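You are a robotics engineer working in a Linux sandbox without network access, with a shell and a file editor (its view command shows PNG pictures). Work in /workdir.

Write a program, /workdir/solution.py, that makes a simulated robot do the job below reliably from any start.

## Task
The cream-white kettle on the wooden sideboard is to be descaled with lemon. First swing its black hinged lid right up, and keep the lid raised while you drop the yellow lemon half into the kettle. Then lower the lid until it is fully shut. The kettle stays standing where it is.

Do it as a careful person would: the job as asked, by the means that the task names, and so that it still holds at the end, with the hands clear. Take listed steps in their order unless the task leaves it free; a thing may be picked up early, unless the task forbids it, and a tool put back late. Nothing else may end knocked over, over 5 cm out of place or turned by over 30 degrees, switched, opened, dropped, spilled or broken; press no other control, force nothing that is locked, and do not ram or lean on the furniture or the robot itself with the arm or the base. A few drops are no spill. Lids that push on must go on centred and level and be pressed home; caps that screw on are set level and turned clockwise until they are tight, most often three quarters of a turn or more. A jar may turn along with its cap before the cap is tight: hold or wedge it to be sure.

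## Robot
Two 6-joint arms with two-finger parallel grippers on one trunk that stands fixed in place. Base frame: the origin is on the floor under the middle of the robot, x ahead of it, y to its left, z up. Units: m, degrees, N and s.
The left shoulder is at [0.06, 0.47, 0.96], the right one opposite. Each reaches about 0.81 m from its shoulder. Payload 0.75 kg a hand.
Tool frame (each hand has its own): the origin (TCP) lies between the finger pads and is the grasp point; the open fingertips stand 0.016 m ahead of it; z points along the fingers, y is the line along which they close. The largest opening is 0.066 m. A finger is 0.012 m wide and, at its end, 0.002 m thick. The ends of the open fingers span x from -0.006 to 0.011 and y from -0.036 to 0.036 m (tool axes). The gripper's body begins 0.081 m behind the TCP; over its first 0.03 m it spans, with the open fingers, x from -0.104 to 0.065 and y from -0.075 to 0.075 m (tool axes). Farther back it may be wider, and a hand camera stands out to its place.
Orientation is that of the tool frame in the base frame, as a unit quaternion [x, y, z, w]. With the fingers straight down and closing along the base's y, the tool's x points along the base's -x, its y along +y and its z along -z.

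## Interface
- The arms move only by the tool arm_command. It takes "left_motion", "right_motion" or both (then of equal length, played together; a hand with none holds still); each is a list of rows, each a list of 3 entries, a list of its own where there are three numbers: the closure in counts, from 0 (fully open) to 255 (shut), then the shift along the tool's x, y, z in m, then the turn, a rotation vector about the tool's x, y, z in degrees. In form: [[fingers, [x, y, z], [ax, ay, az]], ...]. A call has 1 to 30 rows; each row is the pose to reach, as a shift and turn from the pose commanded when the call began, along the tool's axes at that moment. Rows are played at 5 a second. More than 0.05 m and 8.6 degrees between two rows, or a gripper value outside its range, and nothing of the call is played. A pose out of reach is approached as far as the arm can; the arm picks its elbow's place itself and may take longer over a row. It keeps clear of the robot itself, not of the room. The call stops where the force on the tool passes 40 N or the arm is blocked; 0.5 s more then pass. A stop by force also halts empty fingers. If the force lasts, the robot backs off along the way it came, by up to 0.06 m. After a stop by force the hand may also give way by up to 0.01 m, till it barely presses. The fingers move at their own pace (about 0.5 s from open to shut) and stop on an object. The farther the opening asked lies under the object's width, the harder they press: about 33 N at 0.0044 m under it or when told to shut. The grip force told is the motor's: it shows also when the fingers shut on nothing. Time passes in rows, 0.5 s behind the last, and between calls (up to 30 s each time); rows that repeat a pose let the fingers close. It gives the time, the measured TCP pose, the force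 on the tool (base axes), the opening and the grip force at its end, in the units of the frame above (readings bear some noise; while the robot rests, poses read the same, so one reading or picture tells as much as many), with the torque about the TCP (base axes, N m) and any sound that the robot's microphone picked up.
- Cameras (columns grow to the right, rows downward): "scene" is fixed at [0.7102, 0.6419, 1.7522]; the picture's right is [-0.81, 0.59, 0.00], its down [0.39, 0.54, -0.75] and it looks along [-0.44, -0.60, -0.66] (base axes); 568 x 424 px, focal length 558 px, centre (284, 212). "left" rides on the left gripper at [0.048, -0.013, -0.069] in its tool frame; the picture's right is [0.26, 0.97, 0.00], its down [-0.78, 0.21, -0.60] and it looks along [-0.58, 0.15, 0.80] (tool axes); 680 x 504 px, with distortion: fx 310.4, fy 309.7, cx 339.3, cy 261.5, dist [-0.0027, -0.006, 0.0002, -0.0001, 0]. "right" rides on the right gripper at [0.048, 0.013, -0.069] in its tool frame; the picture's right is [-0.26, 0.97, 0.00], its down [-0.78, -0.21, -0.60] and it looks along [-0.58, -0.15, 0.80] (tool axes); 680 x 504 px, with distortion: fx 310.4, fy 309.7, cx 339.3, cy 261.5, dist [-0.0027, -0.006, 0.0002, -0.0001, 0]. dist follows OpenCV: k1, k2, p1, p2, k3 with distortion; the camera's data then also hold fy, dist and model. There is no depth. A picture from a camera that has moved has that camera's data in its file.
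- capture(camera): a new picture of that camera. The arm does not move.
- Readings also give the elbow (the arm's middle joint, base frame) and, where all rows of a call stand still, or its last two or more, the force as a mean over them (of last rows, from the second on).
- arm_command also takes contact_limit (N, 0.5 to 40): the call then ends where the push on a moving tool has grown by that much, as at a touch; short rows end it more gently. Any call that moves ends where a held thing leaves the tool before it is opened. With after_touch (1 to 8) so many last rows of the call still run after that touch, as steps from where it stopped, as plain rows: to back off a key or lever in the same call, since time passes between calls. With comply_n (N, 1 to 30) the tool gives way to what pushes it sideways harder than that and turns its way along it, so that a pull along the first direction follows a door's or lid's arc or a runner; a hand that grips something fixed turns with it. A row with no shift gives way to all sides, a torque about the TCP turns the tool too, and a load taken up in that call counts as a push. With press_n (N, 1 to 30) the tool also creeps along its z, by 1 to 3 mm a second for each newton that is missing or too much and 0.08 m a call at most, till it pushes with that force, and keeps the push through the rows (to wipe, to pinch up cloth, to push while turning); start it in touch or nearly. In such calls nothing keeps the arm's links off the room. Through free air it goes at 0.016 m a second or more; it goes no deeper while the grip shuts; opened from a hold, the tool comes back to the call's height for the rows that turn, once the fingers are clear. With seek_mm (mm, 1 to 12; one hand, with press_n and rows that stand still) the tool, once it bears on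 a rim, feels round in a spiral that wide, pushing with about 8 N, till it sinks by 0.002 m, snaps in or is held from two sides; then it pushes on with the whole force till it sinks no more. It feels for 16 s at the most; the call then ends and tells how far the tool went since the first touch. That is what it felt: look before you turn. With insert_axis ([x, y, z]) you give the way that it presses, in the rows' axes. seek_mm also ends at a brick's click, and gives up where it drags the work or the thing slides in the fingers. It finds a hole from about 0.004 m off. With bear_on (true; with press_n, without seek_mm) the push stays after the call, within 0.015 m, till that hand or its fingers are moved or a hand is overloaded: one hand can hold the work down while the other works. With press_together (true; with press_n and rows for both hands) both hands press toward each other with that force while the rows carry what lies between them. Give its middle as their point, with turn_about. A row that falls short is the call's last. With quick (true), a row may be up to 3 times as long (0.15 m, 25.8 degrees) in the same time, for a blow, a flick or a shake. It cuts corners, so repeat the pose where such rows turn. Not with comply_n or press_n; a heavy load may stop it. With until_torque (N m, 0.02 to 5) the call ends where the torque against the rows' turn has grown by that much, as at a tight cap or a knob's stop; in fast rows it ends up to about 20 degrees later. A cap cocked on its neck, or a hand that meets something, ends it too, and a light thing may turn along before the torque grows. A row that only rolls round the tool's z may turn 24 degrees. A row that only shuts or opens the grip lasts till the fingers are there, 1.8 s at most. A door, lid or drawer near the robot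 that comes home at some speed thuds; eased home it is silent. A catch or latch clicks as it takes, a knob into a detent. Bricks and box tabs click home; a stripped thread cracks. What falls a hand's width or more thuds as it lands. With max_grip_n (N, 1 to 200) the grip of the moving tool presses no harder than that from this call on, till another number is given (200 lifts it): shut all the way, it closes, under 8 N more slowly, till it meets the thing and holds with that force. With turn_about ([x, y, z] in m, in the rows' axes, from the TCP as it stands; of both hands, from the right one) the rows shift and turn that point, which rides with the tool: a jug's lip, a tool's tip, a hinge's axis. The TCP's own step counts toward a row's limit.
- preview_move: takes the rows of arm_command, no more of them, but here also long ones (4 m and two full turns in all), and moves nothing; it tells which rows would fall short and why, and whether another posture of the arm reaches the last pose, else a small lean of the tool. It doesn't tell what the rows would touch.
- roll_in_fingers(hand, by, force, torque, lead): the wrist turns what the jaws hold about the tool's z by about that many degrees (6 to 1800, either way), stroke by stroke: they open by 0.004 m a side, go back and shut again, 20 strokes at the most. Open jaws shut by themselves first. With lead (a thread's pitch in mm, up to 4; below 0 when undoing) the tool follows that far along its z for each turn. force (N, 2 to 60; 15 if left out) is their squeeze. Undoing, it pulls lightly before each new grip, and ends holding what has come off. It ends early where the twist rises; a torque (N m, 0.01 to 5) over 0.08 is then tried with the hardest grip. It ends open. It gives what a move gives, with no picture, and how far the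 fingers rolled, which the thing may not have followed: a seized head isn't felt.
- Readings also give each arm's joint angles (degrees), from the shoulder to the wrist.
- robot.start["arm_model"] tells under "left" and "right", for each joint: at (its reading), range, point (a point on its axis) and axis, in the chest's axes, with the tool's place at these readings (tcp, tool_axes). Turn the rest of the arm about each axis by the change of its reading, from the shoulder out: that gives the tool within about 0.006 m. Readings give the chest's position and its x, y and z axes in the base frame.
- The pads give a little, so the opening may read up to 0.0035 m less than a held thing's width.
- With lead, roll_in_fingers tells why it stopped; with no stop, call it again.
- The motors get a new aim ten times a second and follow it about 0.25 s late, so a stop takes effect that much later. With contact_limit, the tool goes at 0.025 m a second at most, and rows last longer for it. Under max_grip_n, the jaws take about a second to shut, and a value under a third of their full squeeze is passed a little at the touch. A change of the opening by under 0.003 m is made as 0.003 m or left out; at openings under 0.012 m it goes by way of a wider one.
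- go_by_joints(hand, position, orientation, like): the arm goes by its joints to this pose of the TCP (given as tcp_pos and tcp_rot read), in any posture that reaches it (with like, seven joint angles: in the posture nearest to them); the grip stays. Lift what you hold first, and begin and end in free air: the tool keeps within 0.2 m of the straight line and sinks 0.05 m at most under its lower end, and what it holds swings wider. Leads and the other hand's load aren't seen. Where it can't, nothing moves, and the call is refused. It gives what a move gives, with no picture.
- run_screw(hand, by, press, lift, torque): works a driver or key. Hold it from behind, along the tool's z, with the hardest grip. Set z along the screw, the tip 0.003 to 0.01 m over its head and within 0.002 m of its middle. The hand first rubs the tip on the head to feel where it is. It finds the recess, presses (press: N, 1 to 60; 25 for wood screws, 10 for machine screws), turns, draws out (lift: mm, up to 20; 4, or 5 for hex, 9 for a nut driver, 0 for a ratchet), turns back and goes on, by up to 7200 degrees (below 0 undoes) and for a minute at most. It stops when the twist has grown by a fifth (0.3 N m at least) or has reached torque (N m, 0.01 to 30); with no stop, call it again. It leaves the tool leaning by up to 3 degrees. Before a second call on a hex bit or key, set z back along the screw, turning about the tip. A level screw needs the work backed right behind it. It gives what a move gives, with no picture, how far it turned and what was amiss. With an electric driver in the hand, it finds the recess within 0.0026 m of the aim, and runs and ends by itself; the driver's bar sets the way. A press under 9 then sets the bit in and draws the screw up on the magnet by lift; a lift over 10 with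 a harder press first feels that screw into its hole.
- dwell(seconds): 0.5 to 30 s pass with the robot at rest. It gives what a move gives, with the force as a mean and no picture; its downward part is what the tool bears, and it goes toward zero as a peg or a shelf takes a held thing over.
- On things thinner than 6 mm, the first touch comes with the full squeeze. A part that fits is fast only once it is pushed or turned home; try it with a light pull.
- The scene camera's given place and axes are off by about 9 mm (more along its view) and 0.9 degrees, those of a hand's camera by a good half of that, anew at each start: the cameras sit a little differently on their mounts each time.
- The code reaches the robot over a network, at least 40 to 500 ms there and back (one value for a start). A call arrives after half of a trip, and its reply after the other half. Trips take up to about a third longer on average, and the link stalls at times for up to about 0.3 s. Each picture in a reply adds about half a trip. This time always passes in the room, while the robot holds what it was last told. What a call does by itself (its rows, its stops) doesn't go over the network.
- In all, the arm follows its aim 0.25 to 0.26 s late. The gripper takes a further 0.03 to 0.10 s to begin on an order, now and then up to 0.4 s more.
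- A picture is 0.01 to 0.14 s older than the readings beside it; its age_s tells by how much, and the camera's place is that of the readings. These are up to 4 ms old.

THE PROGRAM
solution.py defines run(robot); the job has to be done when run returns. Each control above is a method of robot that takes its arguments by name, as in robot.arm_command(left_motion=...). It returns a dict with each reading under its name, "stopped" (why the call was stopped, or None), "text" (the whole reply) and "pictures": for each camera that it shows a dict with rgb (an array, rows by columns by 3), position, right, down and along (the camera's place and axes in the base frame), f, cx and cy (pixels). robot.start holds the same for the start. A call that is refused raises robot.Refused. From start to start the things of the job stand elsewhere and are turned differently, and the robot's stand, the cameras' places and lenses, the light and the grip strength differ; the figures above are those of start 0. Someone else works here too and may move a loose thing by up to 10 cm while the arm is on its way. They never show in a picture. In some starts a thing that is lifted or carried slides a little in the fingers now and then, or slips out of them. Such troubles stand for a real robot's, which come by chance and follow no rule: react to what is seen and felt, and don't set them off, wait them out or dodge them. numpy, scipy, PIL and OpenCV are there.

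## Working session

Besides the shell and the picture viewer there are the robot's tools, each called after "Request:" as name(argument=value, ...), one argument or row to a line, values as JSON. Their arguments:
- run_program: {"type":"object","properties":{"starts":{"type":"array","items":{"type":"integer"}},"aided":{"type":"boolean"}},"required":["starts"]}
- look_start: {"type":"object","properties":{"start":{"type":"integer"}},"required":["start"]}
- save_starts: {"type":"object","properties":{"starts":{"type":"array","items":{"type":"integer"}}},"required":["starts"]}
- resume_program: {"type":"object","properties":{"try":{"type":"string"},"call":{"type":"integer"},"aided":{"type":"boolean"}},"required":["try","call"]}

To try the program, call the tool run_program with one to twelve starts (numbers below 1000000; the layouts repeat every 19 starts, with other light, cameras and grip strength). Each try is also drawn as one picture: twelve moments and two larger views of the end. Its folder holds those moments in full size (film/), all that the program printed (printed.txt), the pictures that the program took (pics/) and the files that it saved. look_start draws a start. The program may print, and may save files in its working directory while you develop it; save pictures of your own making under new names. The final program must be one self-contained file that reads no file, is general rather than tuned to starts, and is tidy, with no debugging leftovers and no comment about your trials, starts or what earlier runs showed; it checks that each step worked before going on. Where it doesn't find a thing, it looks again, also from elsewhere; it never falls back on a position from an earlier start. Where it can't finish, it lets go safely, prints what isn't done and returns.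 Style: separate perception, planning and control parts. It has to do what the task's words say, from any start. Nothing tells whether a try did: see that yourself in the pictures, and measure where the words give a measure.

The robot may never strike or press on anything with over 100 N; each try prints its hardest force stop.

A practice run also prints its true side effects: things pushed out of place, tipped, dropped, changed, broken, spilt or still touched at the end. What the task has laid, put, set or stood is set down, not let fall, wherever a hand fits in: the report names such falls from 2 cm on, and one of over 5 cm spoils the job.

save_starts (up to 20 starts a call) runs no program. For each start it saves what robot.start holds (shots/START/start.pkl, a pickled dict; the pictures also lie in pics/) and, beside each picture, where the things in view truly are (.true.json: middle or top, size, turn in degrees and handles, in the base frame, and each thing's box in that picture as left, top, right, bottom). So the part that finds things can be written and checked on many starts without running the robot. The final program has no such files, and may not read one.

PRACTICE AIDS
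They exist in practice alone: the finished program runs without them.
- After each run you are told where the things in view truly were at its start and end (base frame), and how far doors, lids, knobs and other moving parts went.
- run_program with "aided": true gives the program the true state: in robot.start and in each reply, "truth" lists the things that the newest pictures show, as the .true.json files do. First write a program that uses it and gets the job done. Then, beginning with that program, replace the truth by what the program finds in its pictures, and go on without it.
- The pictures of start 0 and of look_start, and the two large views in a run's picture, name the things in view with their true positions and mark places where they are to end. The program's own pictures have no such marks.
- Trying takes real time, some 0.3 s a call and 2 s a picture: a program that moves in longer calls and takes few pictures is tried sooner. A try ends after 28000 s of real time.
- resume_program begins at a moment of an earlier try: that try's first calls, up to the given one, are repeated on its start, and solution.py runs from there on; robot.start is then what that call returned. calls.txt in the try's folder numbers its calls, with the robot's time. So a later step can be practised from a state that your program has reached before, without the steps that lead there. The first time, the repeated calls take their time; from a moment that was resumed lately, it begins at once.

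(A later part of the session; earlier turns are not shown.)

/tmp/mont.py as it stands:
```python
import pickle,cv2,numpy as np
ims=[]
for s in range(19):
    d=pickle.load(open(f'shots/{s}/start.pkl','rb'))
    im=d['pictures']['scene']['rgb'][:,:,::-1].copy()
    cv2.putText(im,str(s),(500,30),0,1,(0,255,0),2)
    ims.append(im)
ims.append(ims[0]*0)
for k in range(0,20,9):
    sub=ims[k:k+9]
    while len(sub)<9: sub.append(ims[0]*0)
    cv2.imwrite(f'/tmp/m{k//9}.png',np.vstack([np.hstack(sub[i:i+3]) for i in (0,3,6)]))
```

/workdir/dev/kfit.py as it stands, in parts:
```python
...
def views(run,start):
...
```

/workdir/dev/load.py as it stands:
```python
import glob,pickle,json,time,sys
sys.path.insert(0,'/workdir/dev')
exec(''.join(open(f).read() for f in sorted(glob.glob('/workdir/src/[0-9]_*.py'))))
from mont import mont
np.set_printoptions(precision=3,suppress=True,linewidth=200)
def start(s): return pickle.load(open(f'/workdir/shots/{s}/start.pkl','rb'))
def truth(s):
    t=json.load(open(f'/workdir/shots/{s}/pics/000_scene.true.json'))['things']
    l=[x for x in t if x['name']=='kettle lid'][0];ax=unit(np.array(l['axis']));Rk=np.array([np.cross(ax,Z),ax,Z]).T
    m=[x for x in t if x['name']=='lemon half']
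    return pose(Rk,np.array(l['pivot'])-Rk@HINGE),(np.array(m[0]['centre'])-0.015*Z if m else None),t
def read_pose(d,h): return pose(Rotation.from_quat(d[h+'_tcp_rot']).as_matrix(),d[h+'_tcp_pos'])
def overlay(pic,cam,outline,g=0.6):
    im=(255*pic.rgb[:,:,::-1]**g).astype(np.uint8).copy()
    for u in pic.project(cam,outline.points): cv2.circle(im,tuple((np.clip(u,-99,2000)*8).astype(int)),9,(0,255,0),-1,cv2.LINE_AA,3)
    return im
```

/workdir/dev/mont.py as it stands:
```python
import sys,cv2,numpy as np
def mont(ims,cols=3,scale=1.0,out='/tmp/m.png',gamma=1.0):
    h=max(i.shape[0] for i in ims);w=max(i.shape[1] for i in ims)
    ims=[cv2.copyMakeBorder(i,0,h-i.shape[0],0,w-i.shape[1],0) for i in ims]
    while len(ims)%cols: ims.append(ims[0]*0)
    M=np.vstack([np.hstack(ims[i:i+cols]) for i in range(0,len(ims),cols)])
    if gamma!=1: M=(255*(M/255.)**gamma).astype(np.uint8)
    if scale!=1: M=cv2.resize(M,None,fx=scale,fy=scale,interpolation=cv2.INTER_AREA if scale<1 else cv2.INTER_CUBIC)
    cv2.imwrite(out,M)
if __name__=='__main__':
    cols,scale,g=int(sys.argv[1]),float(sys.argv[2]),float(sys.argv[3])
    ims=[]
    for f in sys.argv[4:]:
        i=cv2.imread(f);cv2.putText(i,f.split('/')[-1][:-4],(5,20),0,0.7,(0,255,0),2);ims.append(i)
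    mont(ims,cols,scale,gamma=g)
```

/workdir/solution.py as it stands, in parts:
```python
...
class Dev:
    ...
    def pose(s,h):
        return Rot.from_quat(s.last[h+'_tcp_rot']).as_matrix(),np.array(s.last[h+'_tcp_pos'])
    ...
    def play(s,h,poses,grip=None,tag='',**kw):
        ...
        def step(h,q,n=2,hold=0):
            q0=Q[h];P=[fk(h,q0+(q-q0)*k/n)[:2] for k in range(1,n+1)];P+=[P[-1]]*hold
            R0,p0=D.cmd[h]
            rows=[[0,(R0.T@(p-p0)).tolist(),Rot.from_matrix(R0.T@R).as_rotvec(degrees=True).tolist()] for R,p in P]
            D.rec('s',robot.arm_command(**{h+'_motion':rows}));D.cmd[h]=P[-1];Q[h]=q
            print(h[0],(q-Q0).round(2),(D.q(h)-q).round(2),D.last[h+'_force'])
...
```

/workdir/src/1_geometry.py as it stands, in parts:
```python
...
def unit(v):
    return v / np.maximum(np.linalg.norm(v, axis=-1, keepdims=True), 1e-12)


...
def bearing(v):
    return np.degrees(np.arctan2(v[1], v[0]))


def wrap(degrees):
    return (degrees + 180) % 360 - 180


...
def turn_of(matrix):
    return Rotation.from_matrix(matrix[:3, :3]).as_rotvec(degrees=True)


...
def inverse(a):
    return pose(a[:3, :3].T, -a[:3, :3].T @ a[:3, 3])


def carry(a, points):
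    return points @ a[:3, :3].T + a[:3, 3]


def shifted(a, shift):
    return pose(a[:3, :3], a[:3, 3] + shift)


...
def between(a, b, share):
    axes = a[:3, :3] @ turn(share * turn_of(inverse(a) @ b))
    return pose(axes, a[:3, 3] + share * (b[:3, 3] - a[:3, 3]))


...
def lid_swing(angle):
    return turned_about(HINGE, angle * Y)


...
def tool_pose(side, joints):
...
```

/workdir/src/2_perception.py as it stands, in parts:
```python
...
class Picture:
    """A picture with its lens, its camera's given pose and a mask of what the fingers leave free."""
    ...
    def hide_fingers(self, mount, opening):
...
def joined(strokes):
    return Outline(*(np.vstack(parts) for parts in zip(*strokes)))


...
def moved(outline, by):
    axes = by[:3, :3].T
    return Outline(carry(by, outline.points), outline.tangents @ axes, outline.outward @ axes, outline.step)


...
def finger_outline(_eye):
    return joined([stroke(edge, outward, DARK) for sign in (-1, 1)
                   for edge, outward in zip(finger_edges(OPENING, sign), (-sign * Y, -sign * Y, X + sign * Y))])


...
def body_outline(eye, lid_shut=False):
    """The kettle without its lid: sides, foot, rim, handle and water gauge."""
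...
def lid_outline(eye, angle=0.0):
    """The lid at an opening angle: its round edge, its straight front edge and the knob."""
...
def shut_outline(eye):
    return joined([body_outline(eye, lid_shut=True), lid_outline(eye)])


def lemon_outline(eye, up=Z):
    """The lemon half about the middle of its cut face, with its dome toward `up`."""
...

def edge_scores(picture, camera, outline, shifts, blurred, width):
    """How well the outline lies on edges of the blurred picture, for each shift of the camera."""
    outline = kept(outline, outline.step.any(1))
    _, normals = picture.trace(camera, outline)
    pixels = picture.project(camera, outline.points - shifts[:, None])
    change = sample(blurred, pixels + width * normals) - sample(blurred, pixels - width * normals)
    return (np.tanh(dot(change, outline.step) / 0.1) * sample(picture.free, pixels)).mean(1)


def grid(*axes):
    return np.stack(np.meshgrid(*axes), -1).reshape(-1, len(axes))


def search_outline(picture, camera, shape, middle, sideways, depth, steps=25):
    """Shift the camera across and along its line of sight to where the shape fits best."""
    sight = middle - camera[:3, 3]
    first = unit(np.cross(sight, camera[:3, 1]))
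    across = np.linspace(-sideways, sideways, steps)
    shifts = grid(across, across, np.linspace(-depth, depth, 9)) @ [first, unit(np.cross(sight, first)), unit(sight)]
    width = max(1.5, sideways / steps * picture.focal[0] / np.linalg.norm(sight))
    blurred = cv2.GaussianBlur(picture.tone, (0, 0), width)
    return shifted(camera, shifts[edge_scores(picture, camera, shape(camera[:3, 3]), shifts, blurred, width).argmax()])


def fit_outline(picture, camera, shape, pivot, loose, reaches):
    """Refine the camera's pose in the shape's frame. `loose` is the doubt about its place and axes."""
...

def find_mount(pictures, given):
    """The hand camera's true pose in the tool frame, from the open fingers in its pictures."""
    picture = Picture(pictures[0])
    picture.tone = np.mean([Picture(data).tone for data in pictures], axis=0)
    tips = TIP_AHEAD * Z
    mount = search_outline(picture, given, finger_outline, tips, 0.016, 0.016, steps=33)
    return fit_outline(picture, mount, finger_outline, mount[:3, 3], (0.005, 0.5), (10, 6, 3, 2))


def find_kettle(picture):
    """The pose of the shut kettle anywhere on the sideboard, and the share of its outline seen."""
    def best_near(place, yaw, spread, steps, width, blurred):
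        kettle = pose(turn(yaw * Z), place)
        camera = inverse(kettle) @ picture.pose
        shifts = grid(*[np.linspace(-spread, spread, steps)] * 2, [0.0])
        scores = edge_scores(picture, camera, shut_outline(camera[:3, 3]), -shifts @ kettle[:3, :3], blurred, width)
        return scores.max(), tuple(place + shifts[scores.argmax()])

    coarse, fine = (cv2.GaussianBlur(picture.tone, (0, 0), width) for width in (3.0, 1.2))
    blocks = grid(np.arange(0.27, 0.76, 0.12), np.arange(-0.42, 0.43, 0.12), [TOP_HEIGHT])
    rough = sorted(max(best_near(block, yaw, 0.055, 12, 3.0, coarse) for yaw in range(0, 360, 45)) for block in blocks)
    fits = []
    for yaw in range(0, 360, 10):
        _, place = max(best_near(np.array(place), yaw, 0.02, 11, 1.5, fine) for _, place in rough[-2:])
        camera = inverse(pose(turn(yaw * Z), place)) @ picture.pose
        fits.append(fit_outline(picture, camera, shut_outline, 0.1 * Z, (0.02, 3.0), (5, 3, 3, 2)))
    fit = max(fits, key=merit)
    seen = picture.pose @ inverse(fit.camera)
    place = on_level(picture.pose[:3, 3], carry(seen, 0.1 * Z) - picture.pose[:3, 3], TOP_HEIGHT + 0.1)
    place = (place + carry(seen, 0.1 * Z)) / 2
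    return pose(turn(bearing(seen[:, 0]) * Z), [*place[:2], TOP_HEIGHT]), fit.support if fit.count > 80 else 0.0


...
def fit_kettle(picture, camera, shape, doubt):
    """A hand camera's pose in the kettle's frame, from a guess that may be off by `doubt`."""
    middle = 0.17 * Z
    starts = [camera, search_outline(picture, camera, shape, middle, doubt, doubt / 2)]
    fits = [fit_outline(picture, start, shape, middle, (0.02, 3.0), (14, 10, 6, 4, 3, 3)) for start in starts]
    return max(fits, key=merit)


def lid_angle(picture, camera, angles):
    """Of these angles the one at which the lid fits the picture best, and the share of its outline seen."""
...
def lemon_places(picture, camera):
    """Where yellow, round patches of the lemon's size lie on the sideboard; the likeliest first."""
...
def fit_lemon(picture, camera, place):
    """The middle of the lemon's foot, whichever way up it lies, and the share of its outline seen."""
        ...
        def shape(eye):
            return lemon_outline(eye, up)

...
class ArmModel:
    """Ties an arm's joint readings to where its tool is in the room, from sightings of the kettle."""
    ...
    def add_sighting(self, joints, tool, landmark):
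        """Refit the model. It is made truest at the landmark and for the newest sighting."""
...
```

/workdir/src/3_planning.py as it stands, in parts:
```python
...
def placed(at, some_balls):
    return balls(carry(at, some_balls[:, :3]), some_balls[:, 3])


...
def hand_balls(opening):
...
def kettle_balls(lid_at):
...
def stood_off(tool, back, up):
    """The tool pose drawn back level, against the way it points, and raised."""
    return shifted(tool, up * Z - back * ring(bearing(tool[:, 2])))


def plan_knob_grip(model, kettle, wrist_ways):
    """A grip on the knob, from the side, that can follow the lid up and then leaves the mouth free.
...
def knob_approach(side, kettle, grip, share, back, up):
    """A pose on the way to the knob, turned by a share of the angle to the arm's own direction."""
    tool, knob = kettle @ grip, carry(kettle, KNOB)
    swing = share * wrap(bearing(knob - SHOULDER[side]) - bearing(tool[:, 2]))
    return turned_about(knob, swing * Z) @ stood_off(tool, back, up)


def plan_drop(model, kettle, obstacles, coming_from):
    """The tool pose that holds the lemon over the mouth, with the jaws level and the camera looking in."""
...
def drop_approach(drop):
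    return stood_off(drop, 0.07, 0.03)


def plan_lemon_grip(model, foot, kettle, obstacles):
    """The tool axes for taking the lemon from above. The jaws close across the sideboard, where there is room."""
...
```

```bash
cd /workdir; cat > src/4_control.py <<'EOF'
# ----------------------------------------------------------------------------------------------
# Control: joint paths with the joints' sag and friction made up for
# ----------------------------------------------------------------------------------------------

# The most that the tool moves (m) and turns (degrees) in one row.
ROW_LIMIT, BRISK, STEADY, GENTLE = (0.046, 8.0), (0.03, 6.0), (0.015, 4.0), (0.005, 2.5)
OPEN, SHUT = 0, 255
MOVING_JOINTS = [0, 1, 3, 4, 5, 6]


class Setback(Exception):
    """A step did not work."""


class Arm:
    """One arm and its camera. A joint comes to rest at: command + sag - play * the way it last moved."""

    def __init__(self, robot, side):
        self.robot, self.side, self.model = robot, side, ArmModel(side)
        self.closure = OPEN
        self.read(robot.start)
        self.home, self.aim, self.command = self.joints, self.joints, self.joints
        self.sag, self.way = np.zeros(6), np.zeros(6)
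        self.play = np.array([0.4, 0.9, 0.7, 0.4, 0.4, 0.4])
        first = robot.start["pictures"][side]
        self.finger_views = [first]
        self.given_mount = inverse(tool_pose(side, self.joints)) @ Picture(first).pose
        self.mount = self.given_mount

    def read(self, reply):
        self.joints = np.array(reply[f"{self.side}_joint angles"], float)[MOVING_JOINTS]
        self.width = reply[f"{self.side}_grip_width"]

    @property
    def tool(self):
        return self.model.tool(self.joints)

    @property
    def flipped(self):
        return self.joints[4] < 0

    def look(self):
        """A picture of the hand's camera, and the camera's pose in the room."""
        data = self.robot.capture(camera=self.side)["pictures"][self.side]
        if self.closure == OPEN and len(self.finger_views) < 4:
            self.finger_views.append(data)
            self.mount = find_mount(self.finger_views, self.given_mount).camera
        picture = Picture(data)
        picture.hide_fingers(self.mount, self.width)
        return picture, self.tool @ self.mount

    def spaced(self, first, waypoints, pace):
        """The joint waypoints with as many more between them as the pace needs."""
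        path = []
        for last in waypoints:
            count = 1
            while True:
                steps = np.linspace(first, last, count + 1)
                tools = [tool_pose(self.side, joints) for joints in steps]
                excess = max(np.max(np.divide(gap(a, b), pace)) for a, b in zip(tools, tools[1:]))
                if excess <= 1:
                    break
                count = max(count + 1, int(count * excess))
            path += list(steps[1:])
            first = last
        return path

    def send(self, commands, **options):
        commands = self.spaced(self.command, commands, ROW_LIMIT)
        for first in range(0, len(commands), 20):
            batch = commands[first:first + 20]
            origin = inverse(tool_pose(self.side, self.command))
            steps = [origin @ tool_pose(self.side, joints) for joints in batch]
            rows = [[self.closure, step[:3, 3].tolist(), turn_of(step).tolist()] for step in steps]
            reply = self.robot.arm_command(**{f"{self.side}_motion": rows}, **options)
            self.read(reply)
            if reply["stopped"]:
                self.aim, self.command = self.joints, self.joints - self.sag
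                raise Setback(f"the {self.side} arm was stopped: {reply['stopped']}")
            self.command = batch[-1]

    def follow(self, waypoints, pace, free=True):
        """Pass the joint waypoints. A move through free air also corrects the sag and the play."""
        first = expected = self.joints if free else self.aim
        last_way, command, commands = self.way, self.command, []
        for joints in self.spaced(first, np.clip(waypoints, JOINT_LOW + 2, JOINT_HIGH - 2), pace):
            moves = np.abs(joints - expected) > 0.08
            self.way = np.where(moves, np.sign(joints - expected), self.way)
            expected = np.where(moves, joints, expected)
            command = np.where(moves, joints - self.sag + self.way * self.play, command)
            commands.append(command)
        self.aim = expected
        self.send(commands + [command])
        if free:
            surprise = np.where(expected != first, self.joints - expected, 0)
            turned_back = (self.way * last_way < 0) & (np.abs(expected - first).max() < 6)
            self.sag = self.sag + np.where(turned_back, surprise / 2, surprise)
            self.play = np.clip(self.play - turned_back * self.way * surprise / 2, 0, 2)

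    def swing(self, *tools, pace=BRISK):
        """Go through these poses by the joints' shortest ways."""
        self.follow([self.model.joints(tool, self.flipped) for tool in tools], pace)

    def line(self, tool, pace=STEADY, free=True):
        count = int(np.max(np.divide(gap(self.tool, tool), BRISK))) + 1
        tools = [between(self.tool, tool, (k + 1) / count) for k in range(count)]
        self.follow([self.model.joints(step, self.flipped) for step in tools], pace, free)

    def settle(self, tool, within=0.0015):
        for _ in range(4):
            distance, angle = gap(self.tool, tool)
            if distance < within and angle < 1000 * within:
                break
            self.line(tool, GENTLE)

    def learn_play(self):
        """Rock every joint a little, upward and back."""
        rest = self.joints
        for share in (0.0, 0.5, 1.0, 0.5, 0.0):
            self.follow([rest + (share + 0.5) * np.array([2.0, -2.0, -2.0, 3.0, 3.0, 3.0])], STEADY)

    def bend_wrist(self, flipped, waist):
        """Draw the arm in high over the room's things, and bend the wrist the wanted way."""
        if flipped == self.flipped:
            return
        upright, over = np.array([waist, -30, 85, 0, 60, 0.0]), np.array([waist, -30, 85, -120, -50, -60.0])
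        self.follow([upright if flipped else over], BRISK)
        joints = over if flipped else upright
        tool = tool_pose(self.side, joints)
        self.read(self.robot.go_by_joints(hand=self.side, position=tool[:3, 3].tolist(),
                                          orientation=Rotation.from_matrix(tool[:3, :3]).as_quat().tolist(),
                                          like=np.insert(joints, 2, 0.0).tolist()))
        self.aim, self.command = self.joints, joints
        if flipped != self.flipped:
            raise Setback(f"the {self.side} wrist did not turn over")

    def grip(self, closure, **options):
        self.closure = closure
        self.send([self.command] * 4, **options)


EOF
cat > src/5_task.py <<'EOF'
# ----------------------------------------------------------------------------------------------
# The job
# ----------------------------------------------------------------------------------------------


def note(*a):
    print(*[np.round(x, 4).tolist() if isinstance(x, (np.ndarray, float)) else x for x in a])


class Job:
    def __init__(self, robot):
        self.robot = robot
        self.arms = {side: Arm(robot, side) for side in SHOULDER}
        self.kettle = self.lemon = self.lid_arm = self.lemon_arm = self.knob_grip = None
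        self.lid_at = 0.0

    def scene(self):
        return Picture(self.robot.capture(camera="scene")["pictures"]["scene"])

    def survey(self):
        picture = self.scene()
        self.kettle, support = find_kettle(picture)
        self.lemon = lemon_places(picture, picture.pose)[0]
        sides = ("right", "left") if self.lemon[1] > self.kettle[1, 3] else ("left", "right")
        self.lid_arm, self.lemon_arm = (self.arms[side] for side in sides)
        note("survey", self.kettle[:2, 3], bearing(self.kettle[:, 0]), support, self.lemon)

    def sight_kettle(self, arm, shape, doubt):
        picture, camera = arm.look()
        fit = fit_kettle(picture, inverse(self.kettle) @ camera, shape, doubt)
        seen = self.kettle @ fit.camera @ inverse(arm.mount)
        note("sight", arm.side, fit.support, fit.count, (seen - arm.tool)[:3, 3] * 1000, gap(seen, arm.tool)[1])
        if fit.support < 0.45 or fit.count < 50:
            raise Setback("the kettle is not where it was seen")
        arm.model.add_sighting(arm.joints, seen, carry(self.kettle, KNOB))
        return picture, fit.camera

    def take_knob(self):
        arm = self.lid_arm
        grip, flipped = plan_knob_grip(arm.model, self.kettle, (False, True))
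        arm.bend_wrist(flipped, 50.0)
        arm.swing(knob_approach(arm.side, self.kettle, grip, 0.5, 0.09, 0.09))
        arm.learn_play()
        note("play", arm.sag, arm.play)
        self.sight_kettle(arm, shut_outline, 0.04)
        grip, _ = plan_knob_grip(arm.model, self.kettle, (flipped,))
        arm.line(knob_approach(arm.side, self.kettle, grip, 0.25, 0.01, 0.045))
        self.sight_kettle(arm, shut_outline, 0.01)
        above = knob_approach(arm.side, self.kettle, grip, 0.08, 0.0, 0.015)
        arm.line(above)
        arm.settle(above, 0.003)
        self.sight_kettle(arm, shut_outline, 0.01)
        arm.line(self.kettle @ grip, GENTLE)
        arm.settle(self.kettle @ grip)
        self.sight_kettle(arm, shut_outline, 0.01)
        arm.settle(self.kettle @ grip)
        note("at knob", gap(arm.tool, self.kettle @ grip), arm.sag, arm.play)
        arm.grip(SHUT)
        note("knob", arm.width, gap(arm.tool, self.kettle @ grip))
        self.knob_grip = grip

    def held_lid_angle(self):
        arm = carry(inverse(self.kettle) @ self.lid_arm.tool, KNOB_IN_HAND) - HINGE
        rest = KNOB - HINGE
        return np.degrees(np.arctan2(arm[2], -arm[0]) - np.arctan2(rest[2], -rest[0]))

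    def swing_lid(self, goal):
        arm = self.lid_arm
        for end in np.linspace(self.lid_at, goal, int(abs(goal - self.lid_at) / 15) + 2)[1:]:
            angles = np.linspace(self.lid_at, end, 7)[1:]
            arm.follow([arm.model.joints(self.kettle @ lid_swing(a) @ self.knob_grip, arm.flipped) for a in angles],
                       GENTLE, free=False)
            self.lid_at = end
            off = inverse(self.kettle @ lid_swing(self.held_lid_angle()) @ self.knob_grip) @ arm.tool
            note("lid", end, self.held_lid_angle(), arm.width, off[:3, 3] * 1000, turn_of(off))
            picture, camera = arm.look()
            fit = fit_kettle(picture, inverse(self.kettle) @ camera, body_outline, 0.01)
            seen = self.kettle @ fit.camera @ inverse(arm.mount)
            note("   view", fit.support, fit.count, (seen - arm.tool)[:3, 3] * 1000, gap(seen, arm.tool)[1])

    def obstacles(self):
        other = placed(self.lid_arm.tool, hand_balls(self.lid_arm.width)) + [0, 0, 0, 0.02]
        return np.vstack([placed(self.kettle, kettle_balls(self.lid_at)), other])

    def lemon_grip(self):
        axes = plan_lemon_grip(self.lemon_arm.model, self.lemon, self.kettle, self.obstacles())
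        return pose(axes, self.lemon - axes @ LEMON_IN_HAND)

    def drop_pose(self):
        return plan_drop(self.lemon_arm.model, self.kettle, self.obstacles(), self.lemon_grip())

    def sight_lemon(self):
        picture, camera = self.lemon_arm.look()
        places = lemon_places(picture, camera)
        if not places:
            raise Setback("the lemon is not in view")
        foot, support = fit_lemon(picture, camera, places[0])
        note("lemon", places, foot, support)
        self.lemon = foot

    def take_lemon(self):
        arm = self.lemon_arm
        arm.swing(shifted(self.lemon_grip(), 0.15 * Z))
        self.sight_lemon()
        grip = self.lemon_grip()
        arm.line(shifted(grip, 0.05 * Z))
        self.sight_lemon()
        grip = pose(grip[:3, :3], self.lemon - grip[:3, :3] @ LEMON_IN_HAND)
        arm.line(shifted(grip, 0.025 * Z), GENTLE)
        arm.settle(shifted(grip, 0.025 * Z), 0.002)
        self.sight_lemon()
        grip = pose(grip[:3, :3], self.lemon - grip[:3, :3] @ LEMON_IN_HAND)
        arm.line(shifted(grip, 0.001 * Z), GENTLE)
        note("at lemon", (arm.tool - grip)[:3, 3] * 1000)
        self.sight_lemon()
        arm.grip(SHUT, max_grip_n=12)
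        note("lemon width", arm.width)
        arm.line(shifted(grip, 0.04 * Z), GENTLE)
        note("lemon width", arm.width)
        arm.look()

    def drop_lemon(self):
        arm = self.lemon_arm
        drop = self.drop_pose()
        arm.line(shifted(arm.tool, 0.1 * Z))
        arm.swing(drop_approach(drop), pace=STEADY)
        arm.line(drop)
        arm.settle(drop, 0.004)
        note("lemon width", arm.width)
        arm.look()
        arm.grip(OPEN)
        arm.look()
        arm.line(stood_off(drop, 0.12, 0.05))

    def run(self):
        self.survey()
        self.take_knob()
        self.swing_lid(LID_OPEN)
        arm = self.lemon_arm
        arm.swing(stood_off(self.drop_pose(), 0.1, 0.08))
        arm.learn_play()
        picture, camera = self.sight_kettle(arm, lambda eye: joined([body_outline(eye), lid_outline(eye, 80)]), 0.04)
        note("lid seen", lid_angle(picture, camera, np.arange(0.0, 90, 1)))
        self.take_lemon()
        self.drop_lemon()
        self.swing_lid(0.0)
        arm = self.lid_arm
        arm.grip(OPEN)
        arm.line(knob_approach(arm.side, self.kettle, self.knob_grip, 0.25, 0.01, 0.045))
        arm.line(knob_approach(arm.side, self.kettle, self.knob_grip, 0.5, 0.09, 0.09))
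        picture, camera = self.sight_kettle(arm, shut_outline, 0.01)
        note("lid seen", lid_angle(picture, camera, np.arange(-5.0, 90, 0.5)))


def run(robot):
    Job(robot).run()
EOF
cat > dev/wrap.py <<'EOF'


import pickle as _pickle
_run = run


class _Log:
    def __init__(self, robot):
        self._robot, self.log = robot, [("start", {}, robot.start)]
        self.start, self.Refused = robot.start, robot.Refused

    def __getattr__(self, name):
        def call(**kw):
            reply = getattr(self._robot, name)(**kw)
            self.log.append((name, kw, reply))
            return reply
        return call


def run(robot):
    log = _Log(robot)
    try:
        _run(log)
    finally:
        _pickle.dump(log.log, open("log.pkl", "wb"))
EOF
cat > build.sh <<'EOF'
cd /workdir; cat src/[0-9]_*.py > solution.py; [ "$1" = dev ] && cat dev/wrap.py >> solution.py; python3 -m py_compile solution.py && wc -l solution.py
EOF
sh build.sh dev
cd dev; cat > t2.py <<'EOF'
from load import *
log=pickle.load(open('../runs/002_start0/log.pkl','rb'));K,L,_=truth(0);d=start(0)
ims=[]
for h,idx in(('right',(3,5,7,9,11,13)),('left',(31,33,23,25,27))):
    g=inverse(read_pose(d,h))@Picture(d['pictures'][h]).pose;views=[d['pictures'][h]];M=ArmModel(h)
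    for i in idx:
        data=log[i][1]['pictures'][h];q=np.array(log[i-1][1][h+'_joint angles'])[MOVING_JOINTS]
        t=time.time()
        if len(views)<4: views.append(data);f=find_mount(views,g);m=f.camera;print('mount',((m-g)[:3,3]*1000).round(1),f.support)
        p=Picture(data);p.hide_fingers(m,.066);cam=M.tool(q)@m
        if i in(23,25,27):
            pl=lemon_places(p,cam);foot,s=fit_lemon(p,cam,pl[0]);print(i,(np.array(pl)-L)*1000,(foot-L)*1000,s,time.time()-t);ims.append(overlay(p,shifted(cam,-foot),lemon_outline(cam[:3,3]-foot)));continue
        f=fit_kettle(p,inverse(K)@cam,shut_outline,0.04 if not M.sightings else 0.01);seen=K@f.camera@inverse(m)
        print(i,round(f.support,2),f.count,(seen-M.tool(q))[:3,3]*1000,round(gap(seen,M.tool(q))[1],2),end=' ');M.add_sighting(q,seen,carry(K,KNOB));print((seen-M.tool(q))[:3,3]*1000,round(gap(seen,M.tool(q))[1],2),M.offsets.round(1),lid_angle(p,f.camera,np.arange(-5,90,.5)),round(time.time()-t,1))
        ims.append(overlay(p,f.camera,shut_outline(f.camera[:3,3])))
mont(ims,4,0.6)
EOF
python3 t2.py
```

```text
1033 solution.py
mount [-1.3 -1.  -2. ] 0.7129629629629629
3 0.86 177 [15.349 -3.927  2.793] 3.35 [-0.945 -0.953 -1.463] 0.66 [-0.2 -0.2 -0.5 -0.4  1.1 -1.4] (np.float64(0.5), np.float64(0.6760976358904811)) 0.8
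mount [-1.3 -1.  -2. ] 0.6203703703703703
5 0.74 146 [-0.358 -2.015  1.141] 1.96 [-1.081 -0.352 -0.701] 0.58 [-0.6 -0.4  0.2  1.   1.  -2.7] (np.float64(-5.0), np.float64(0.4418555958532955)) 0.7
mount [-3.6 -3.3  7.8] 0.5283018867924528
7 0.7 136 [ -0.188 -10.917   3.02 ] 1.01 [-1.033 -1.704  0.464] 0.65 [-1.2 -0.7  0.4  1.4 -0.1 -2.9] (np.float64(-5.0), np.float64(0.3872504993710587)) 0.7
9 0.75 104 [-1.785 -0.82  -0.098] 0.85 [-0.31  -0.365  0.448] 0.58 [-1.  -0.6  0.3  1.3  0.5 -3. ] (np.float64(0.0), np.float64(0.4535595869336728)) 0.6
11 0.85 82 [-2.209  0.171  0.672] 0.82 [-0.451 -0.168  0.206] 0.56 [-0.8 -0.4 -0.1  1.   1.  -2.9] (np.float64(0.0), np.float64(0.8330231614598999)) 0.5
13 0.84 81 [-0.927 -0.032  0.088] 0.58 [-0.319 -0.161  0.104] 0.42 [-0.8 -0.3 -0.3  0.8  1.  -2.8] (np.float64(0.0), np.float64(0.7930648713240713)) 0.5
mount [ 1.3 -6.6 -0.3] 0.9444444444444444
31 0.63 80 [ 2.101 -4.642  2.56 ] 2.26 [ 0.028 -0.385  0.588] 0.36 [ 0.2 -0.2 -0.1 -1.   0.5 -0.9] (np.float64(-0.5), np.float64(0.26608759683790256)) 0.6
mount [ 1.3 -6.6 -0.3] 0.8796296296296297
33 0.71 120 [-4.696 -0.806 -3.677] 1.25 [-1.374 -0.403 -1.05 ] 0.61 [ 0.1  0.   0.  -1.3 -0.  -1. ] (np.float64(-0.5), np.float64(0.5857109734112099)) 0.7
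mount [ 1.3 -6.6 -0.2] 1.0
23 [[-8.342  0.484  0.   ]] [-4.476 -2.276 -0.217] 0.8333333333333334 0.3229079246520996
25 [[-7.974  0.829  0.   ]] [-3.473 -2.087  0.204] 0.9 0.12999343872070312
27 [[-7.017  0.872  0.   ]] [-2.56  -2.016  2.382] 0.9322033898305084 0.13360929489135742
```

View /tmp/m.png

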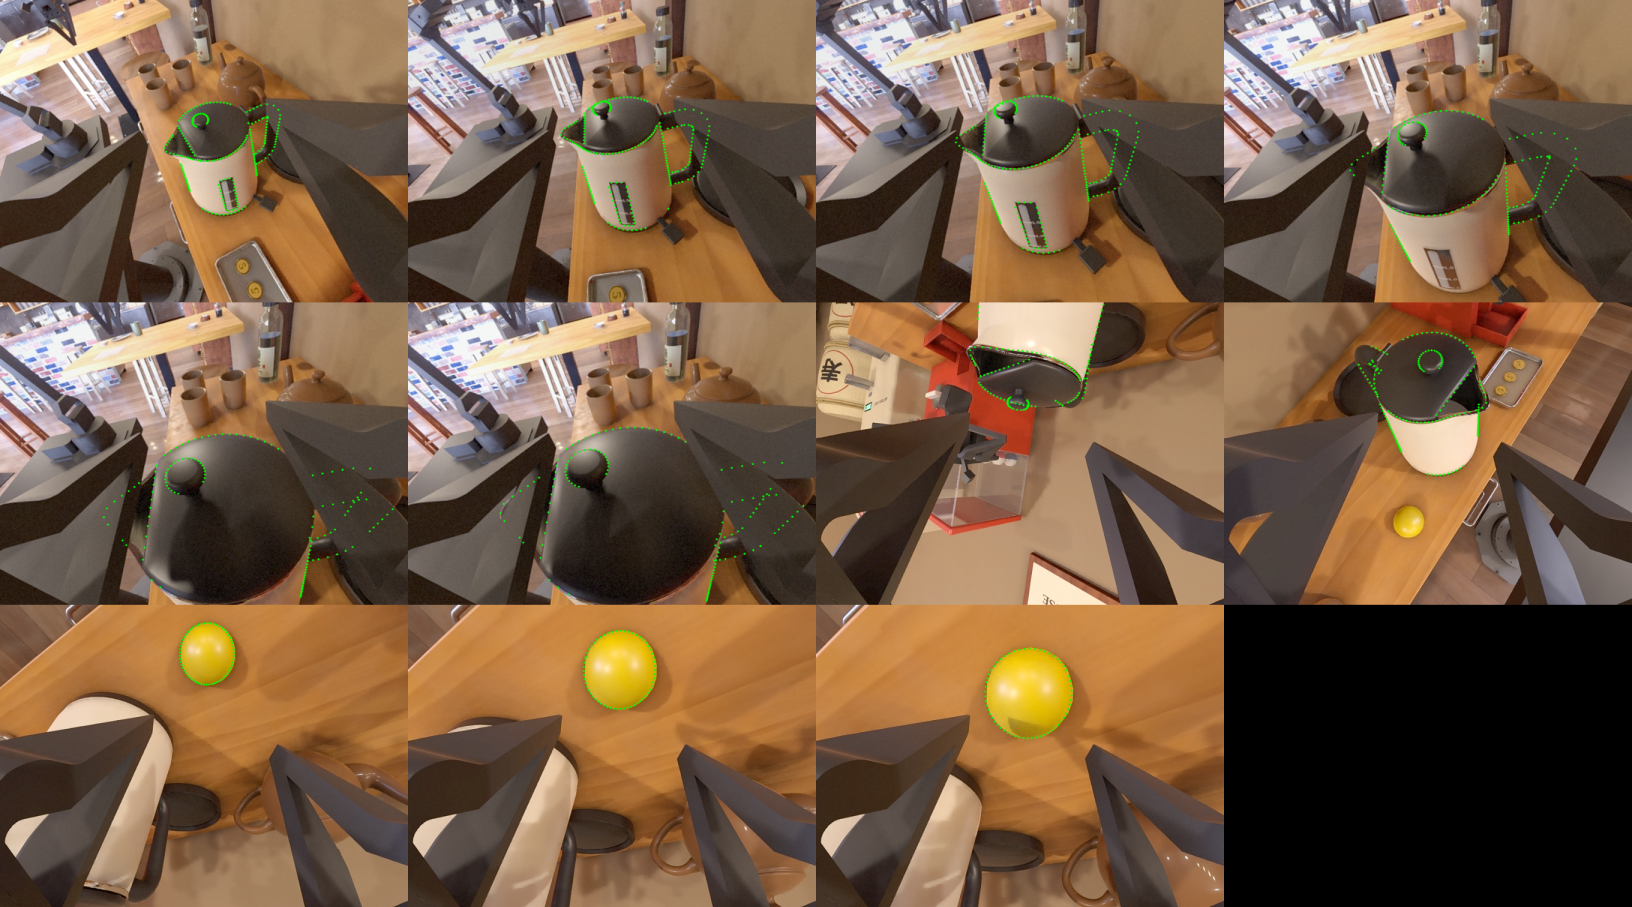

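```bash
cd /workdir; python3 - <<'EOF'
p='src/2_perception.py';s=open(p).read()
old=s[s.index('def find_mount('):s.index('def find_kettle(')]
new='''def find_mount(picture, given):
    """The hand camera's true pose in the tool frame, from the open fingers in its picture."""
    tips = TIP_AHEAD * Z
    fits = []
    for nearer in np.linspace(-0.012, 0.012, 7):
        start = shifted(given, nearer * unit(tips - given[:3, 3]))
        start = search_outline(picture, start, finger_outline, tips, 0.016, 0.0, steps=33)
        fits.append(fit_outline(picture, start, finger_outline, start[:3, 3], (0.005, 0.5), (10, 6, 3, 2)))
    return max(fits, key=merit)


'''
s=s.replace(old,new)
s=s.replace("shifts = grid(across, across, np.linspace(-depth, depth, 9)) @ [first, unit(np.cross(sight, first)), unit(sight)]","along = np.unique(np.linspace(-depth, depth, 9))\n    shifts = grid(across, across, along) @ [first, unit(np.cross(sight, first)), unit(sight)]")
open(p,'w').write(s)
EOF
cd dev; cat > t3.py <<'EOF'
from load import *
log=pickle.load(open('../runs/002_start0/log.pkl','rb'));d=start(0)
for h,idx in(('right',(3,5,7,9,11,13)),('left',(31,33,23))):
    g=inverse(read_pose(d,h))@Picture(d['pictures'][h]).pose
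    for i in idx:
        t=time.time();f=find_mount(Picture(log[i][1]['pictures'][h]),g);print(h,i,((f.camera-g)[:3,3]*1000).round(1),turn_of(f.camera@inverse(g)).round(1),round(f.support,2),f.count,round(time.time()-t,1))
ims=[]
for s in range(19):
    d=start(s);o=[]
    for h in('left','right'):
        p=Picture(d['pictures'][h]);g=inverse(read_pose(d,h))@p.pose;f=find_mount(p,g);o+=[((f.camera-g)[:3,3]*1000).round(1),turn_of(f.camera@inverse(g)).round(1),round(f.support,2)]
        if f.support<0.8: ims.append(overlay(p,f.camera,finger_outline(0)))
    print(s,*o)
mont(ims[:6],3,0.8)
EOF
python3 t3.py
```

```text
right 3 [-3.5 -3.3  7.7] [-0.1  0.2  0.4] 0.58 61 0.5
right 5 [-3.5 -3.3  7.8] [-0.1  0.2  0.4] 0.43 46 0.5
right 7 [-3.6 -3.3  7.8] [-0.1  0.2  0.4] 0.42 44 0.4
right 9 [-3.6 -3.3  7.8] [-0.1  0.2  0.4] 0.36 38 0.5
right 11 [-1.2 -0.9 -2. ] [-0.2  0.2  0.1] 0.51 55 0.5
right 13 [ 1.8 -1.4 -1.8] [-0.7 -0.3  0.8] 0.41 44 0.5
left 31 [ 0.1 -2.2  5.3] [-0.1 -0.   1.5] 0.89 96 0.4
left 33 [ 1.4 -6.5 -0.4] [-0.3  0.1  0.3] 0.73 79 0.4
left 23 [ 1.4 -6.5 -0.2] [-0.3  0.1  0.3] 0.94 101 0.4
0 [ 1.3 -6.7 -0.3] [-0.4  0.1  0.2] 0.84 [-1.3 -1.1 -2.2] [-0.3  0.3 -0. ] 0.84
1 [ 9.1  0.4 -5.9] [-0.2  0.5  0.6] 0.87 [ 8.8  2.  -6.8] [ 0.2  0.3 -0.1] 0.87
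2 [ 0.1 -0.4 -2.3] [-0.2 -0.  -0.1] 0.94 [ 4.   2.2 -5.8] [ 0.4  0.5 -0.2] 1.0
3 [ 0.2  1.3 -7.2] [ 0.6 -0.2 -0.2] 0.91 [-7.2  0.8  3.6] [-0.  -0.2  0.5] 0.86
4 [ 1.4 -3.7 -4.9] [ 0.2 -0.1 -0.6] 0.67 [ 2.3  0.4 -3.2] [-0.3 -0.3  0.1] 0.74
5 [-0.3  2.6  2.3] [ 0.3  0.5 -0.2] 0.81 [-1.8 -2.4  1.6] [-0.2 -0.1 -0.5] 0.84
6 [-3.4 -1.4  1.9] [-0.4  0.   0.4] 0.88 [ 2.6 -1.9  2.2] [-0.2 -0.6 -0.1] 0.78
7 [5.5 3.4 2.4] [ 0.1  0.2 -0.4] 0.88 [-4.6  2.1  5.6] [-0.1  0.5  0.1] 0.9
8 [-4.2  3.1  6.9] [ 0.4 -0.3 -0. ] 0.82 [-2.8  5.7  8.6] [ 0.2 -0.2 -0.5] 0.88
9 [ 2.6 -0.4 -6.3] [0.1 0.  0.2] 0.93 [-7.  -4.4  9.8] [-0.  -0.1 -0.2] 0.88
10 [-0.  -2.1  1.4] [-0.3 -0.3  0.3] 0.88 [1.  0.2 3.4] [ 0.4 -0.3 -0.4] 0.86
11 [ 0.5 -3.3 -1.3] [ 0.3 -0.2 -0.5] 0.99 [ 3.8  6.1 -3.3] [-0.   0.3 -0.1] 0.98
12 [-1.4  1.9 -4.3] [ 0.1 -0.4 -0.4] 0.88 [ 0.7 -0.8  1.5] [-0.3  0.7  0.1] 0.94
13 [-3.9  6.7 -2.2] [ 0.1 -0.2  0. ] 0.82 [-4.7  1.2  3.8] [ 0.4 -0.6 -0.3] 0.84
14 [-4.2 -4.5 -1.5] [-0.1 -0.3  0.2] 0.86 [-6.4  1.4 -4.5] [-0.6  0.1  0.4] 0.94
15 [-2.3  0.7  0.9] [0.1 0.6 0.3] 0.81 [-1.8 -1.8 -5.3] [ 0.3 -0.2 -0.5] 0.72
16 [ 10.3   1.2 -10. ] [0.1 0.1 0.2] 0.88 [-3.8  9.5 -2.5] [-0.3 -0.1  0.3] 0.87
17 [1.  1.  5.6] [-0.1  0.   0.5] 0.84 [ 3.8 -1.7  0.1] [-0.1 -0.4  0.4] 0.87
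18 [ 3.1 -1.7  0.3] [ 0.4  0.3 -0.2] 0.83 [ 3.7 -0.3  0.9] [-0.   0.2 -0.8] 0.98
```

View /tmp/m.png

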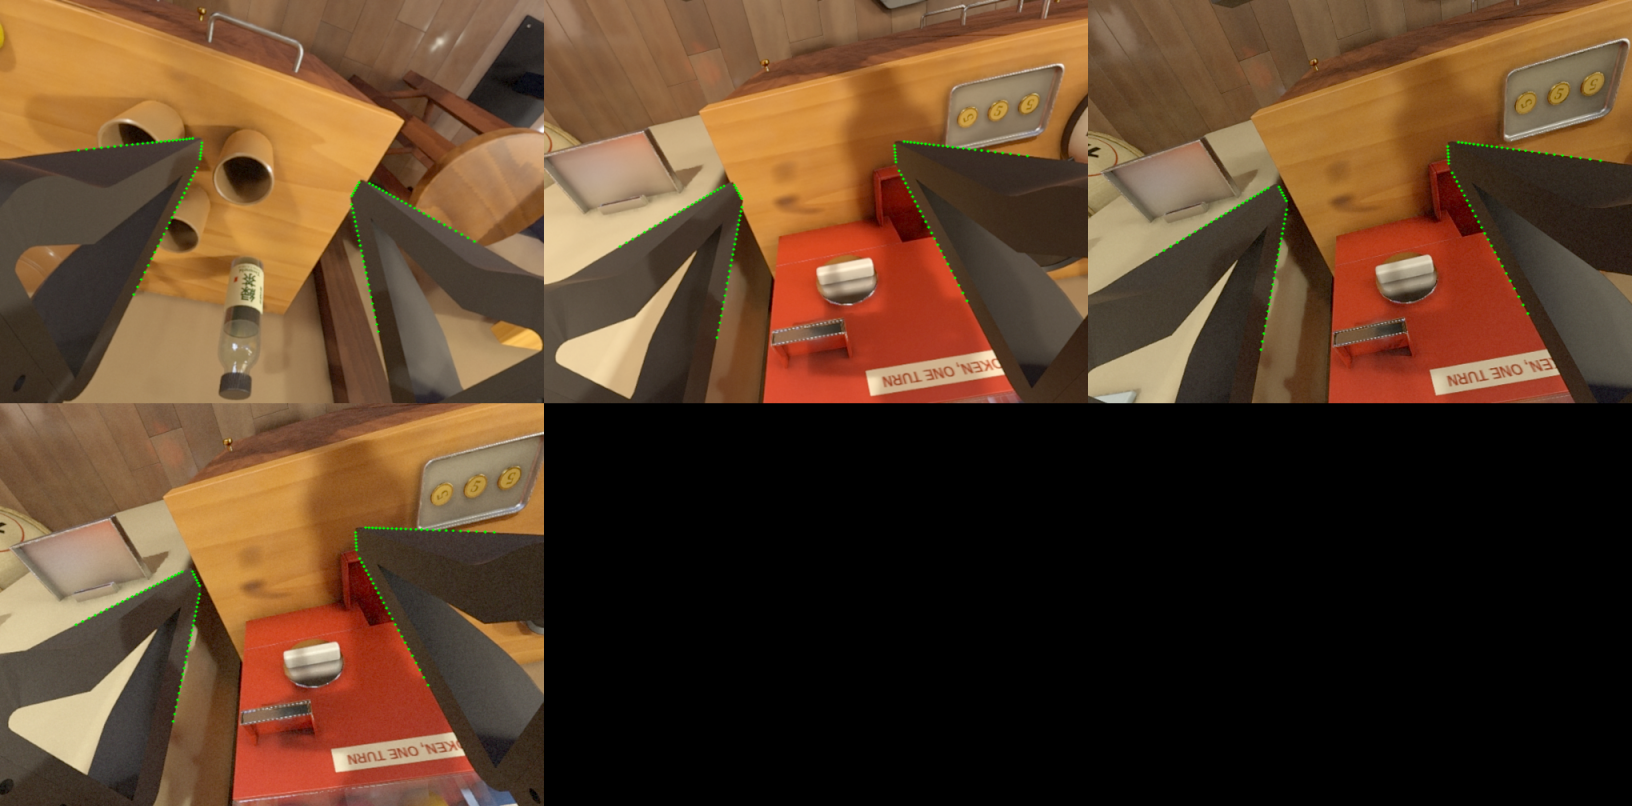

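```bash
cd /workdir; python3 - <<'EOF'
p='src/2_perception.py';s=open(p).read()
old=s[s.index('def find_mount('):s.index('def find_kettle(')]
new='''def find_mount(views, given):
    """The hand camera's true pose in the tool frame, from the open fingers in some of its pictures.

    The brightest of each pixel is taken, so that the dark fingers stand out all round.
    """
    picture = Picture(views[0])
    picture.tone = np.max([Picture(view).tone for view in views], axis=0)
    tips = TIP_AHEAD * Z

    def contrast(mount):
        return edge_scores(picture, mount, finger_outline(None), np.zeros((1, 3)), picture.tone, 2.0, full=0.3)[0]

    mounts = []
    for nearer in np.linspace(-0.015, 0.015, 11):
        start = shifted(given, nearer * unit(tips - given[:3, 3]))
        start = search_outline(picture, start, finger_outline, tips, 0.016, 0.0, steps=33, full=0.3)
        mounts.append(fit_outline(picture, start, finger_outline, start[:3, 3], (0.005, 0.5), (8, 5, 3, 2)).camera)
    return max(mounts, key=contrast)


'''
s=s.replace(old,new)
s=s.replace("def edge_scores(picture, camera, outline, shifts, blurred, width):","def edge_scores(picture, camera, outline, shifts, blurred, width, full=0.1):")
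s=s.replace("dot(change, outline.step) / 0.1)","dot(change, outline.step) / full)")
s=s.replace("def search_outline(picture, camera, shape, middle, sideways, depth, steps=25):","def search_outline(picture, camera, shape, middle, sideways, depth, steps=25, full=0.1):")
s=s.replace("    return shifted(camera, shifts[edge_scores(picture, camera, shape(camera[:3, 3]), shifts, blurred, width).argmax()])","    scores = edge_scores(picture, camera, shape(camera[:3, 3]), shifts, blurred, width, full)\n    return shifted(camera, shifts[scores.argmax()])")
open(p,'w').write(s)
p='src/4_control.py';s=open(p).read()
s=s.replace("find_mount(self.finger_views, self.given_mount).camera","find_mount(self.finger_views, self.given_mount)\n            note('mount', self.side, (self.mount - self.given_mount)[:3, 3] * 1000)")
open(p,'w').write(s)
EOF
cd dev; cat > t3.py <<'EOF'
from load import *
log=pickle.load(open('../runs/002_start0/log.pkl','rb'));d=start(0)
for h,idx in(('right',(3,5,7,9)),('left',(31,33,23))):
    g=inverse(read_pose(d,h))@Picture(d['pictures'][h]).pose;v=[d['pictures'][h]]
    for i in idx:
        v.append(log[i][1]['pictures'][h])
        t=time.time();f=find_mount(v,g);print(h,i,((f-g)[:3,3]*1000).round(1),turn_of(f@inverse(g)).round(1),round(time.time()-t,1),((find_mount(v[-1:],g)-g)[:3,3]*1000).round(1))
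for s in (4,8,9,15,16):
    d=start(s);o=[]
    for h in('left','right'):
        p=Picture(d['pictures'][h]);g=inverse(read_pose(d,h))@p.pose;f=find_mount([d['pictures'][h]],g);o+=[((f-g)[:3,3]*1000).round(1),turn_of(f@inverse(g)).round(1)]
    print(s,*o)
EOF
python3 t3.py; cd ..; sh build.sh dev
```

```text
right 3 [-1.4 -1.3 -2.5] [-0.3  0.3 -0.1] 0.7 [-3.5 -3.3  7.7]
right 5 [-1.2 -0.9 -2.7] [-0.2  0.2 -0. ] 0.7 [  5.6   5.1 -12.5]
right 7 [-1.3 -1.2 -2.6] [-0.3  0.3 -0.1] 0.6 [ 3.9  3.1 -5.3]
right 9 [-1.3 -1.2 -2.6] [-0.3  0.3 -0.1] 0.6 [2.9 1.  4.8]
left 31 [ 1.4 -6.5 -0.3] [-0.3  0.   0.3] 0.6 [ 0.1 -2.2  5.3]
left 33 [ 1.4 -6.4 -0.4] [-0.3  0.1  0.3] 0.6 [ 1.4 -6.5 -0.4]
left 23 [ 1.4 -6.4 -0.4] [-0.3  0.   0.3] 0.6 [ 1.4 -6.6 -0.2]
4 [ 1.4 -3.7 -4.9] [ 0.2 -0.1 -0.6] [ 2.3  0.4 -3.2] [-0.2 -0.3  0.1]
8 [-4.2  3.1  6.9] [ 0.4 -0.3 -0. ] [-2.8  5.7  8.6] [ 0.2 -0.2 -0.5]
9 [ 2.6 -0.4 -6.4] [0.1 0.  0.2] [-7.  -4.4  9.8] [-0.  -0.1 -0.2]
15 [-2.3  0.7  0.9] [0.1 0.6 0.3] [-1.8 -1.8 -5.3] [ 0.3 -0.2 -0.5]
16 [ 10.3   1.2 -10. ] [0.1 0.1 0.2] [-4.9  6.4  2.8] [-0.2 -0.2 -0.4]
1047 solution.py
```

Request:
run_program(
  starts=[0],
)

```text
start 0: the program crashed; ended at 27 s after 14 calls; force stops 0; side effects: none; picture: runs/004_start0/film.png
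truly, at the start (base frame, m): kettle lid middle [0.483, -0.011, 1.099], turned to -0.0 degrees (shut 0.0, open 82.0); lemon half middle [0.433, 0.156, 0.915], turned -135.0 degrees; kettle middle [0.511, -0.012, 0.998], turned 0.0 degrees; tea cup middle [0.45, 0.488, 0.944], turned 0.0 degrees; tea cup middle [0.45, 0.368, 0.944], turned 5.0 degrees; capsule knob middle [0.56, -0.46, 1.02], turned to -0.0 degrees (shut 0.0, open 360.0); toy capsule middle [0.613, -0.451, 1.182], turned -1.0 degrees; toy capsule middle [0.612, -0.39, 1.182], turned 0.0 degrees; beer ticket key middle [0.486, -0.755, 1.17], slid to -0.0 (shut 0.0, open 0.004); toy capsule middle [0.612, -0.327, 1.182], turned 7.0 degrees; tea cup middle [0.56, 0.418, 0.944], turned 0.0 degrees; edamame ticket key middle [0.486, -0.755, 1.27], slid to -0.0 (shut 0.0, open 0.004); token tray middle [0.43, -0.22, 0.906], turned 0.0 degrees; green tea bottle cap middle [0.69, 0.52, 1.111], turned -90.0 degrees; green tea bottle middle [0.69, 0.52, 1.009], turned -90.0 degrees; candle drawer middle [0.493, 0.435, 0.757], slid to 0.0 (shut 0.0, open 0.32)
truly, at the end (base frame, m): kettle lid middle [0.483, -0.011, 1.099], turned to -0.0 degrees (shut 0.0, open 82.0); lemon half middle [0.433, 0.156, 0.915], turned -135.0 degrees; kettle middle [0.511, -0.012, 0.998], turned 0.0 degrees; kettle switch middle [0.535, -0.109, 0.922], turned to -0.0 degrees (shut 0.0, open 14.0); tea cup middle [0.45, 0.488, 0.944], turned 0.0 degrees; tea cup middle [0.45, 0.368, 0.944], turned 5.0 degrees; token tray middle [0.43, -0.22, 0.906], turned 0.0 degrees; kettle base middle [0.69, -0.034, 0.911], turned -90.0 degrees; teapot lid middle [0.67, 0.215, 1.029], turned -90.0 degrees; toy capsule middle [0.612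, -0.327, 1.182], turned 7.0 degrees; tea cup middle [0.56, 0.418, 0.944], turned 0.0 degrees; teapot middle [0.67, 0.219, 0.959], turned -90.0 degrees; green tea bottle cap middle [0.69, 0.52, 1.111], turned -90.0 degrees; toy capsule middle [0.612, -0.39, 1.182], turned 0.0 degrees; green tea bottle middle [0.69, 0.52, 1.009], turned -90.0 degrees; guest stick drawer middle [0.489, 0.025, 0.708], slid to 0.0 (shut 0.0, open 0.32)
truly, parts that move: kettle lid turns from 0 (shut) to 82 (open) degrees: -0 at the start, -0 to -0 on the way, -0 at the end; capsule knob turns from 0 (shut) to 360 (open) degrees: -0 at the start, -0 to -0 on the way, -0 at the end; beer ticket key slides from 0 (shut) to 4 (open) mm: -0 at the start, -0 to -0 on the way, -0 at the end; edamame ticket key slides from 0 (shut) to 4 (open) mm: -0 at the start, -0 to -0 on the way, -0 at the end; candle drawer slides from 0 (shut) to 320 (open) mm: 0 at the start, 0 to 0 on the way, 0 at the end; kettle switch turns from 0 (shut) to 14 (open) degrees: -0 at the start, -0 to -0 on the way, -0 at the end; guest stick drawer slides from 0 (shut) to 320 (open) mm: 0 at the start, 0 to 0 on the way, 0 at the end
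survey [0.4791, -0.0049] -0.1158 0.8479 [0.4282, 0.1646, 0.9]
play [0.0226, 1.0979, 0.5695, -0.8829, 0.034, 0.0728] [0.15, 0.9, 0.4, 0.45, 0.2, 0.05]
mount right [-1.4263, -1.2531, -2.8051]
sight right 0.8093 174 [16.7996, 1.6635, 1.5052] 3.8019
mount right [-1.4359, -1.1617, -2.8018]
sight right 0.8713 88 [-2.3796, 1.3349, 1.4813] 1.2019
mount right [-1.4159, -1.0759, -2.7747]
sight right 0.6901 49 [-1.3441, -0.2431, 0.4055] 0.9906
Traceback (most recent call last):
  File "solution.py", line 1045, in run
    _run(log)
    ~~~~^^^^^
  File "solution.py", line 1022, in run
    Job(robot).run()
    ~~~~~~~~~~~~~~^^
  File "solution.py", line 1003, in run
    self.take_knob()
    ~~~~~~~~~~~~~~^^
  File "solution.py", line 918, in take_knob
    self.sight_kettle(arm, shut_outline, 0.01)
    ~~~~~~~~~~~~~~~~~^^^^^^^^^^^^^^^^^^^^^^^^^
  File "solution.py", line 900, in sight_kettle
    raise Setback("the kettle is not where it was seen")
<run_path>.Setback: the kettle is not where it was seen
```

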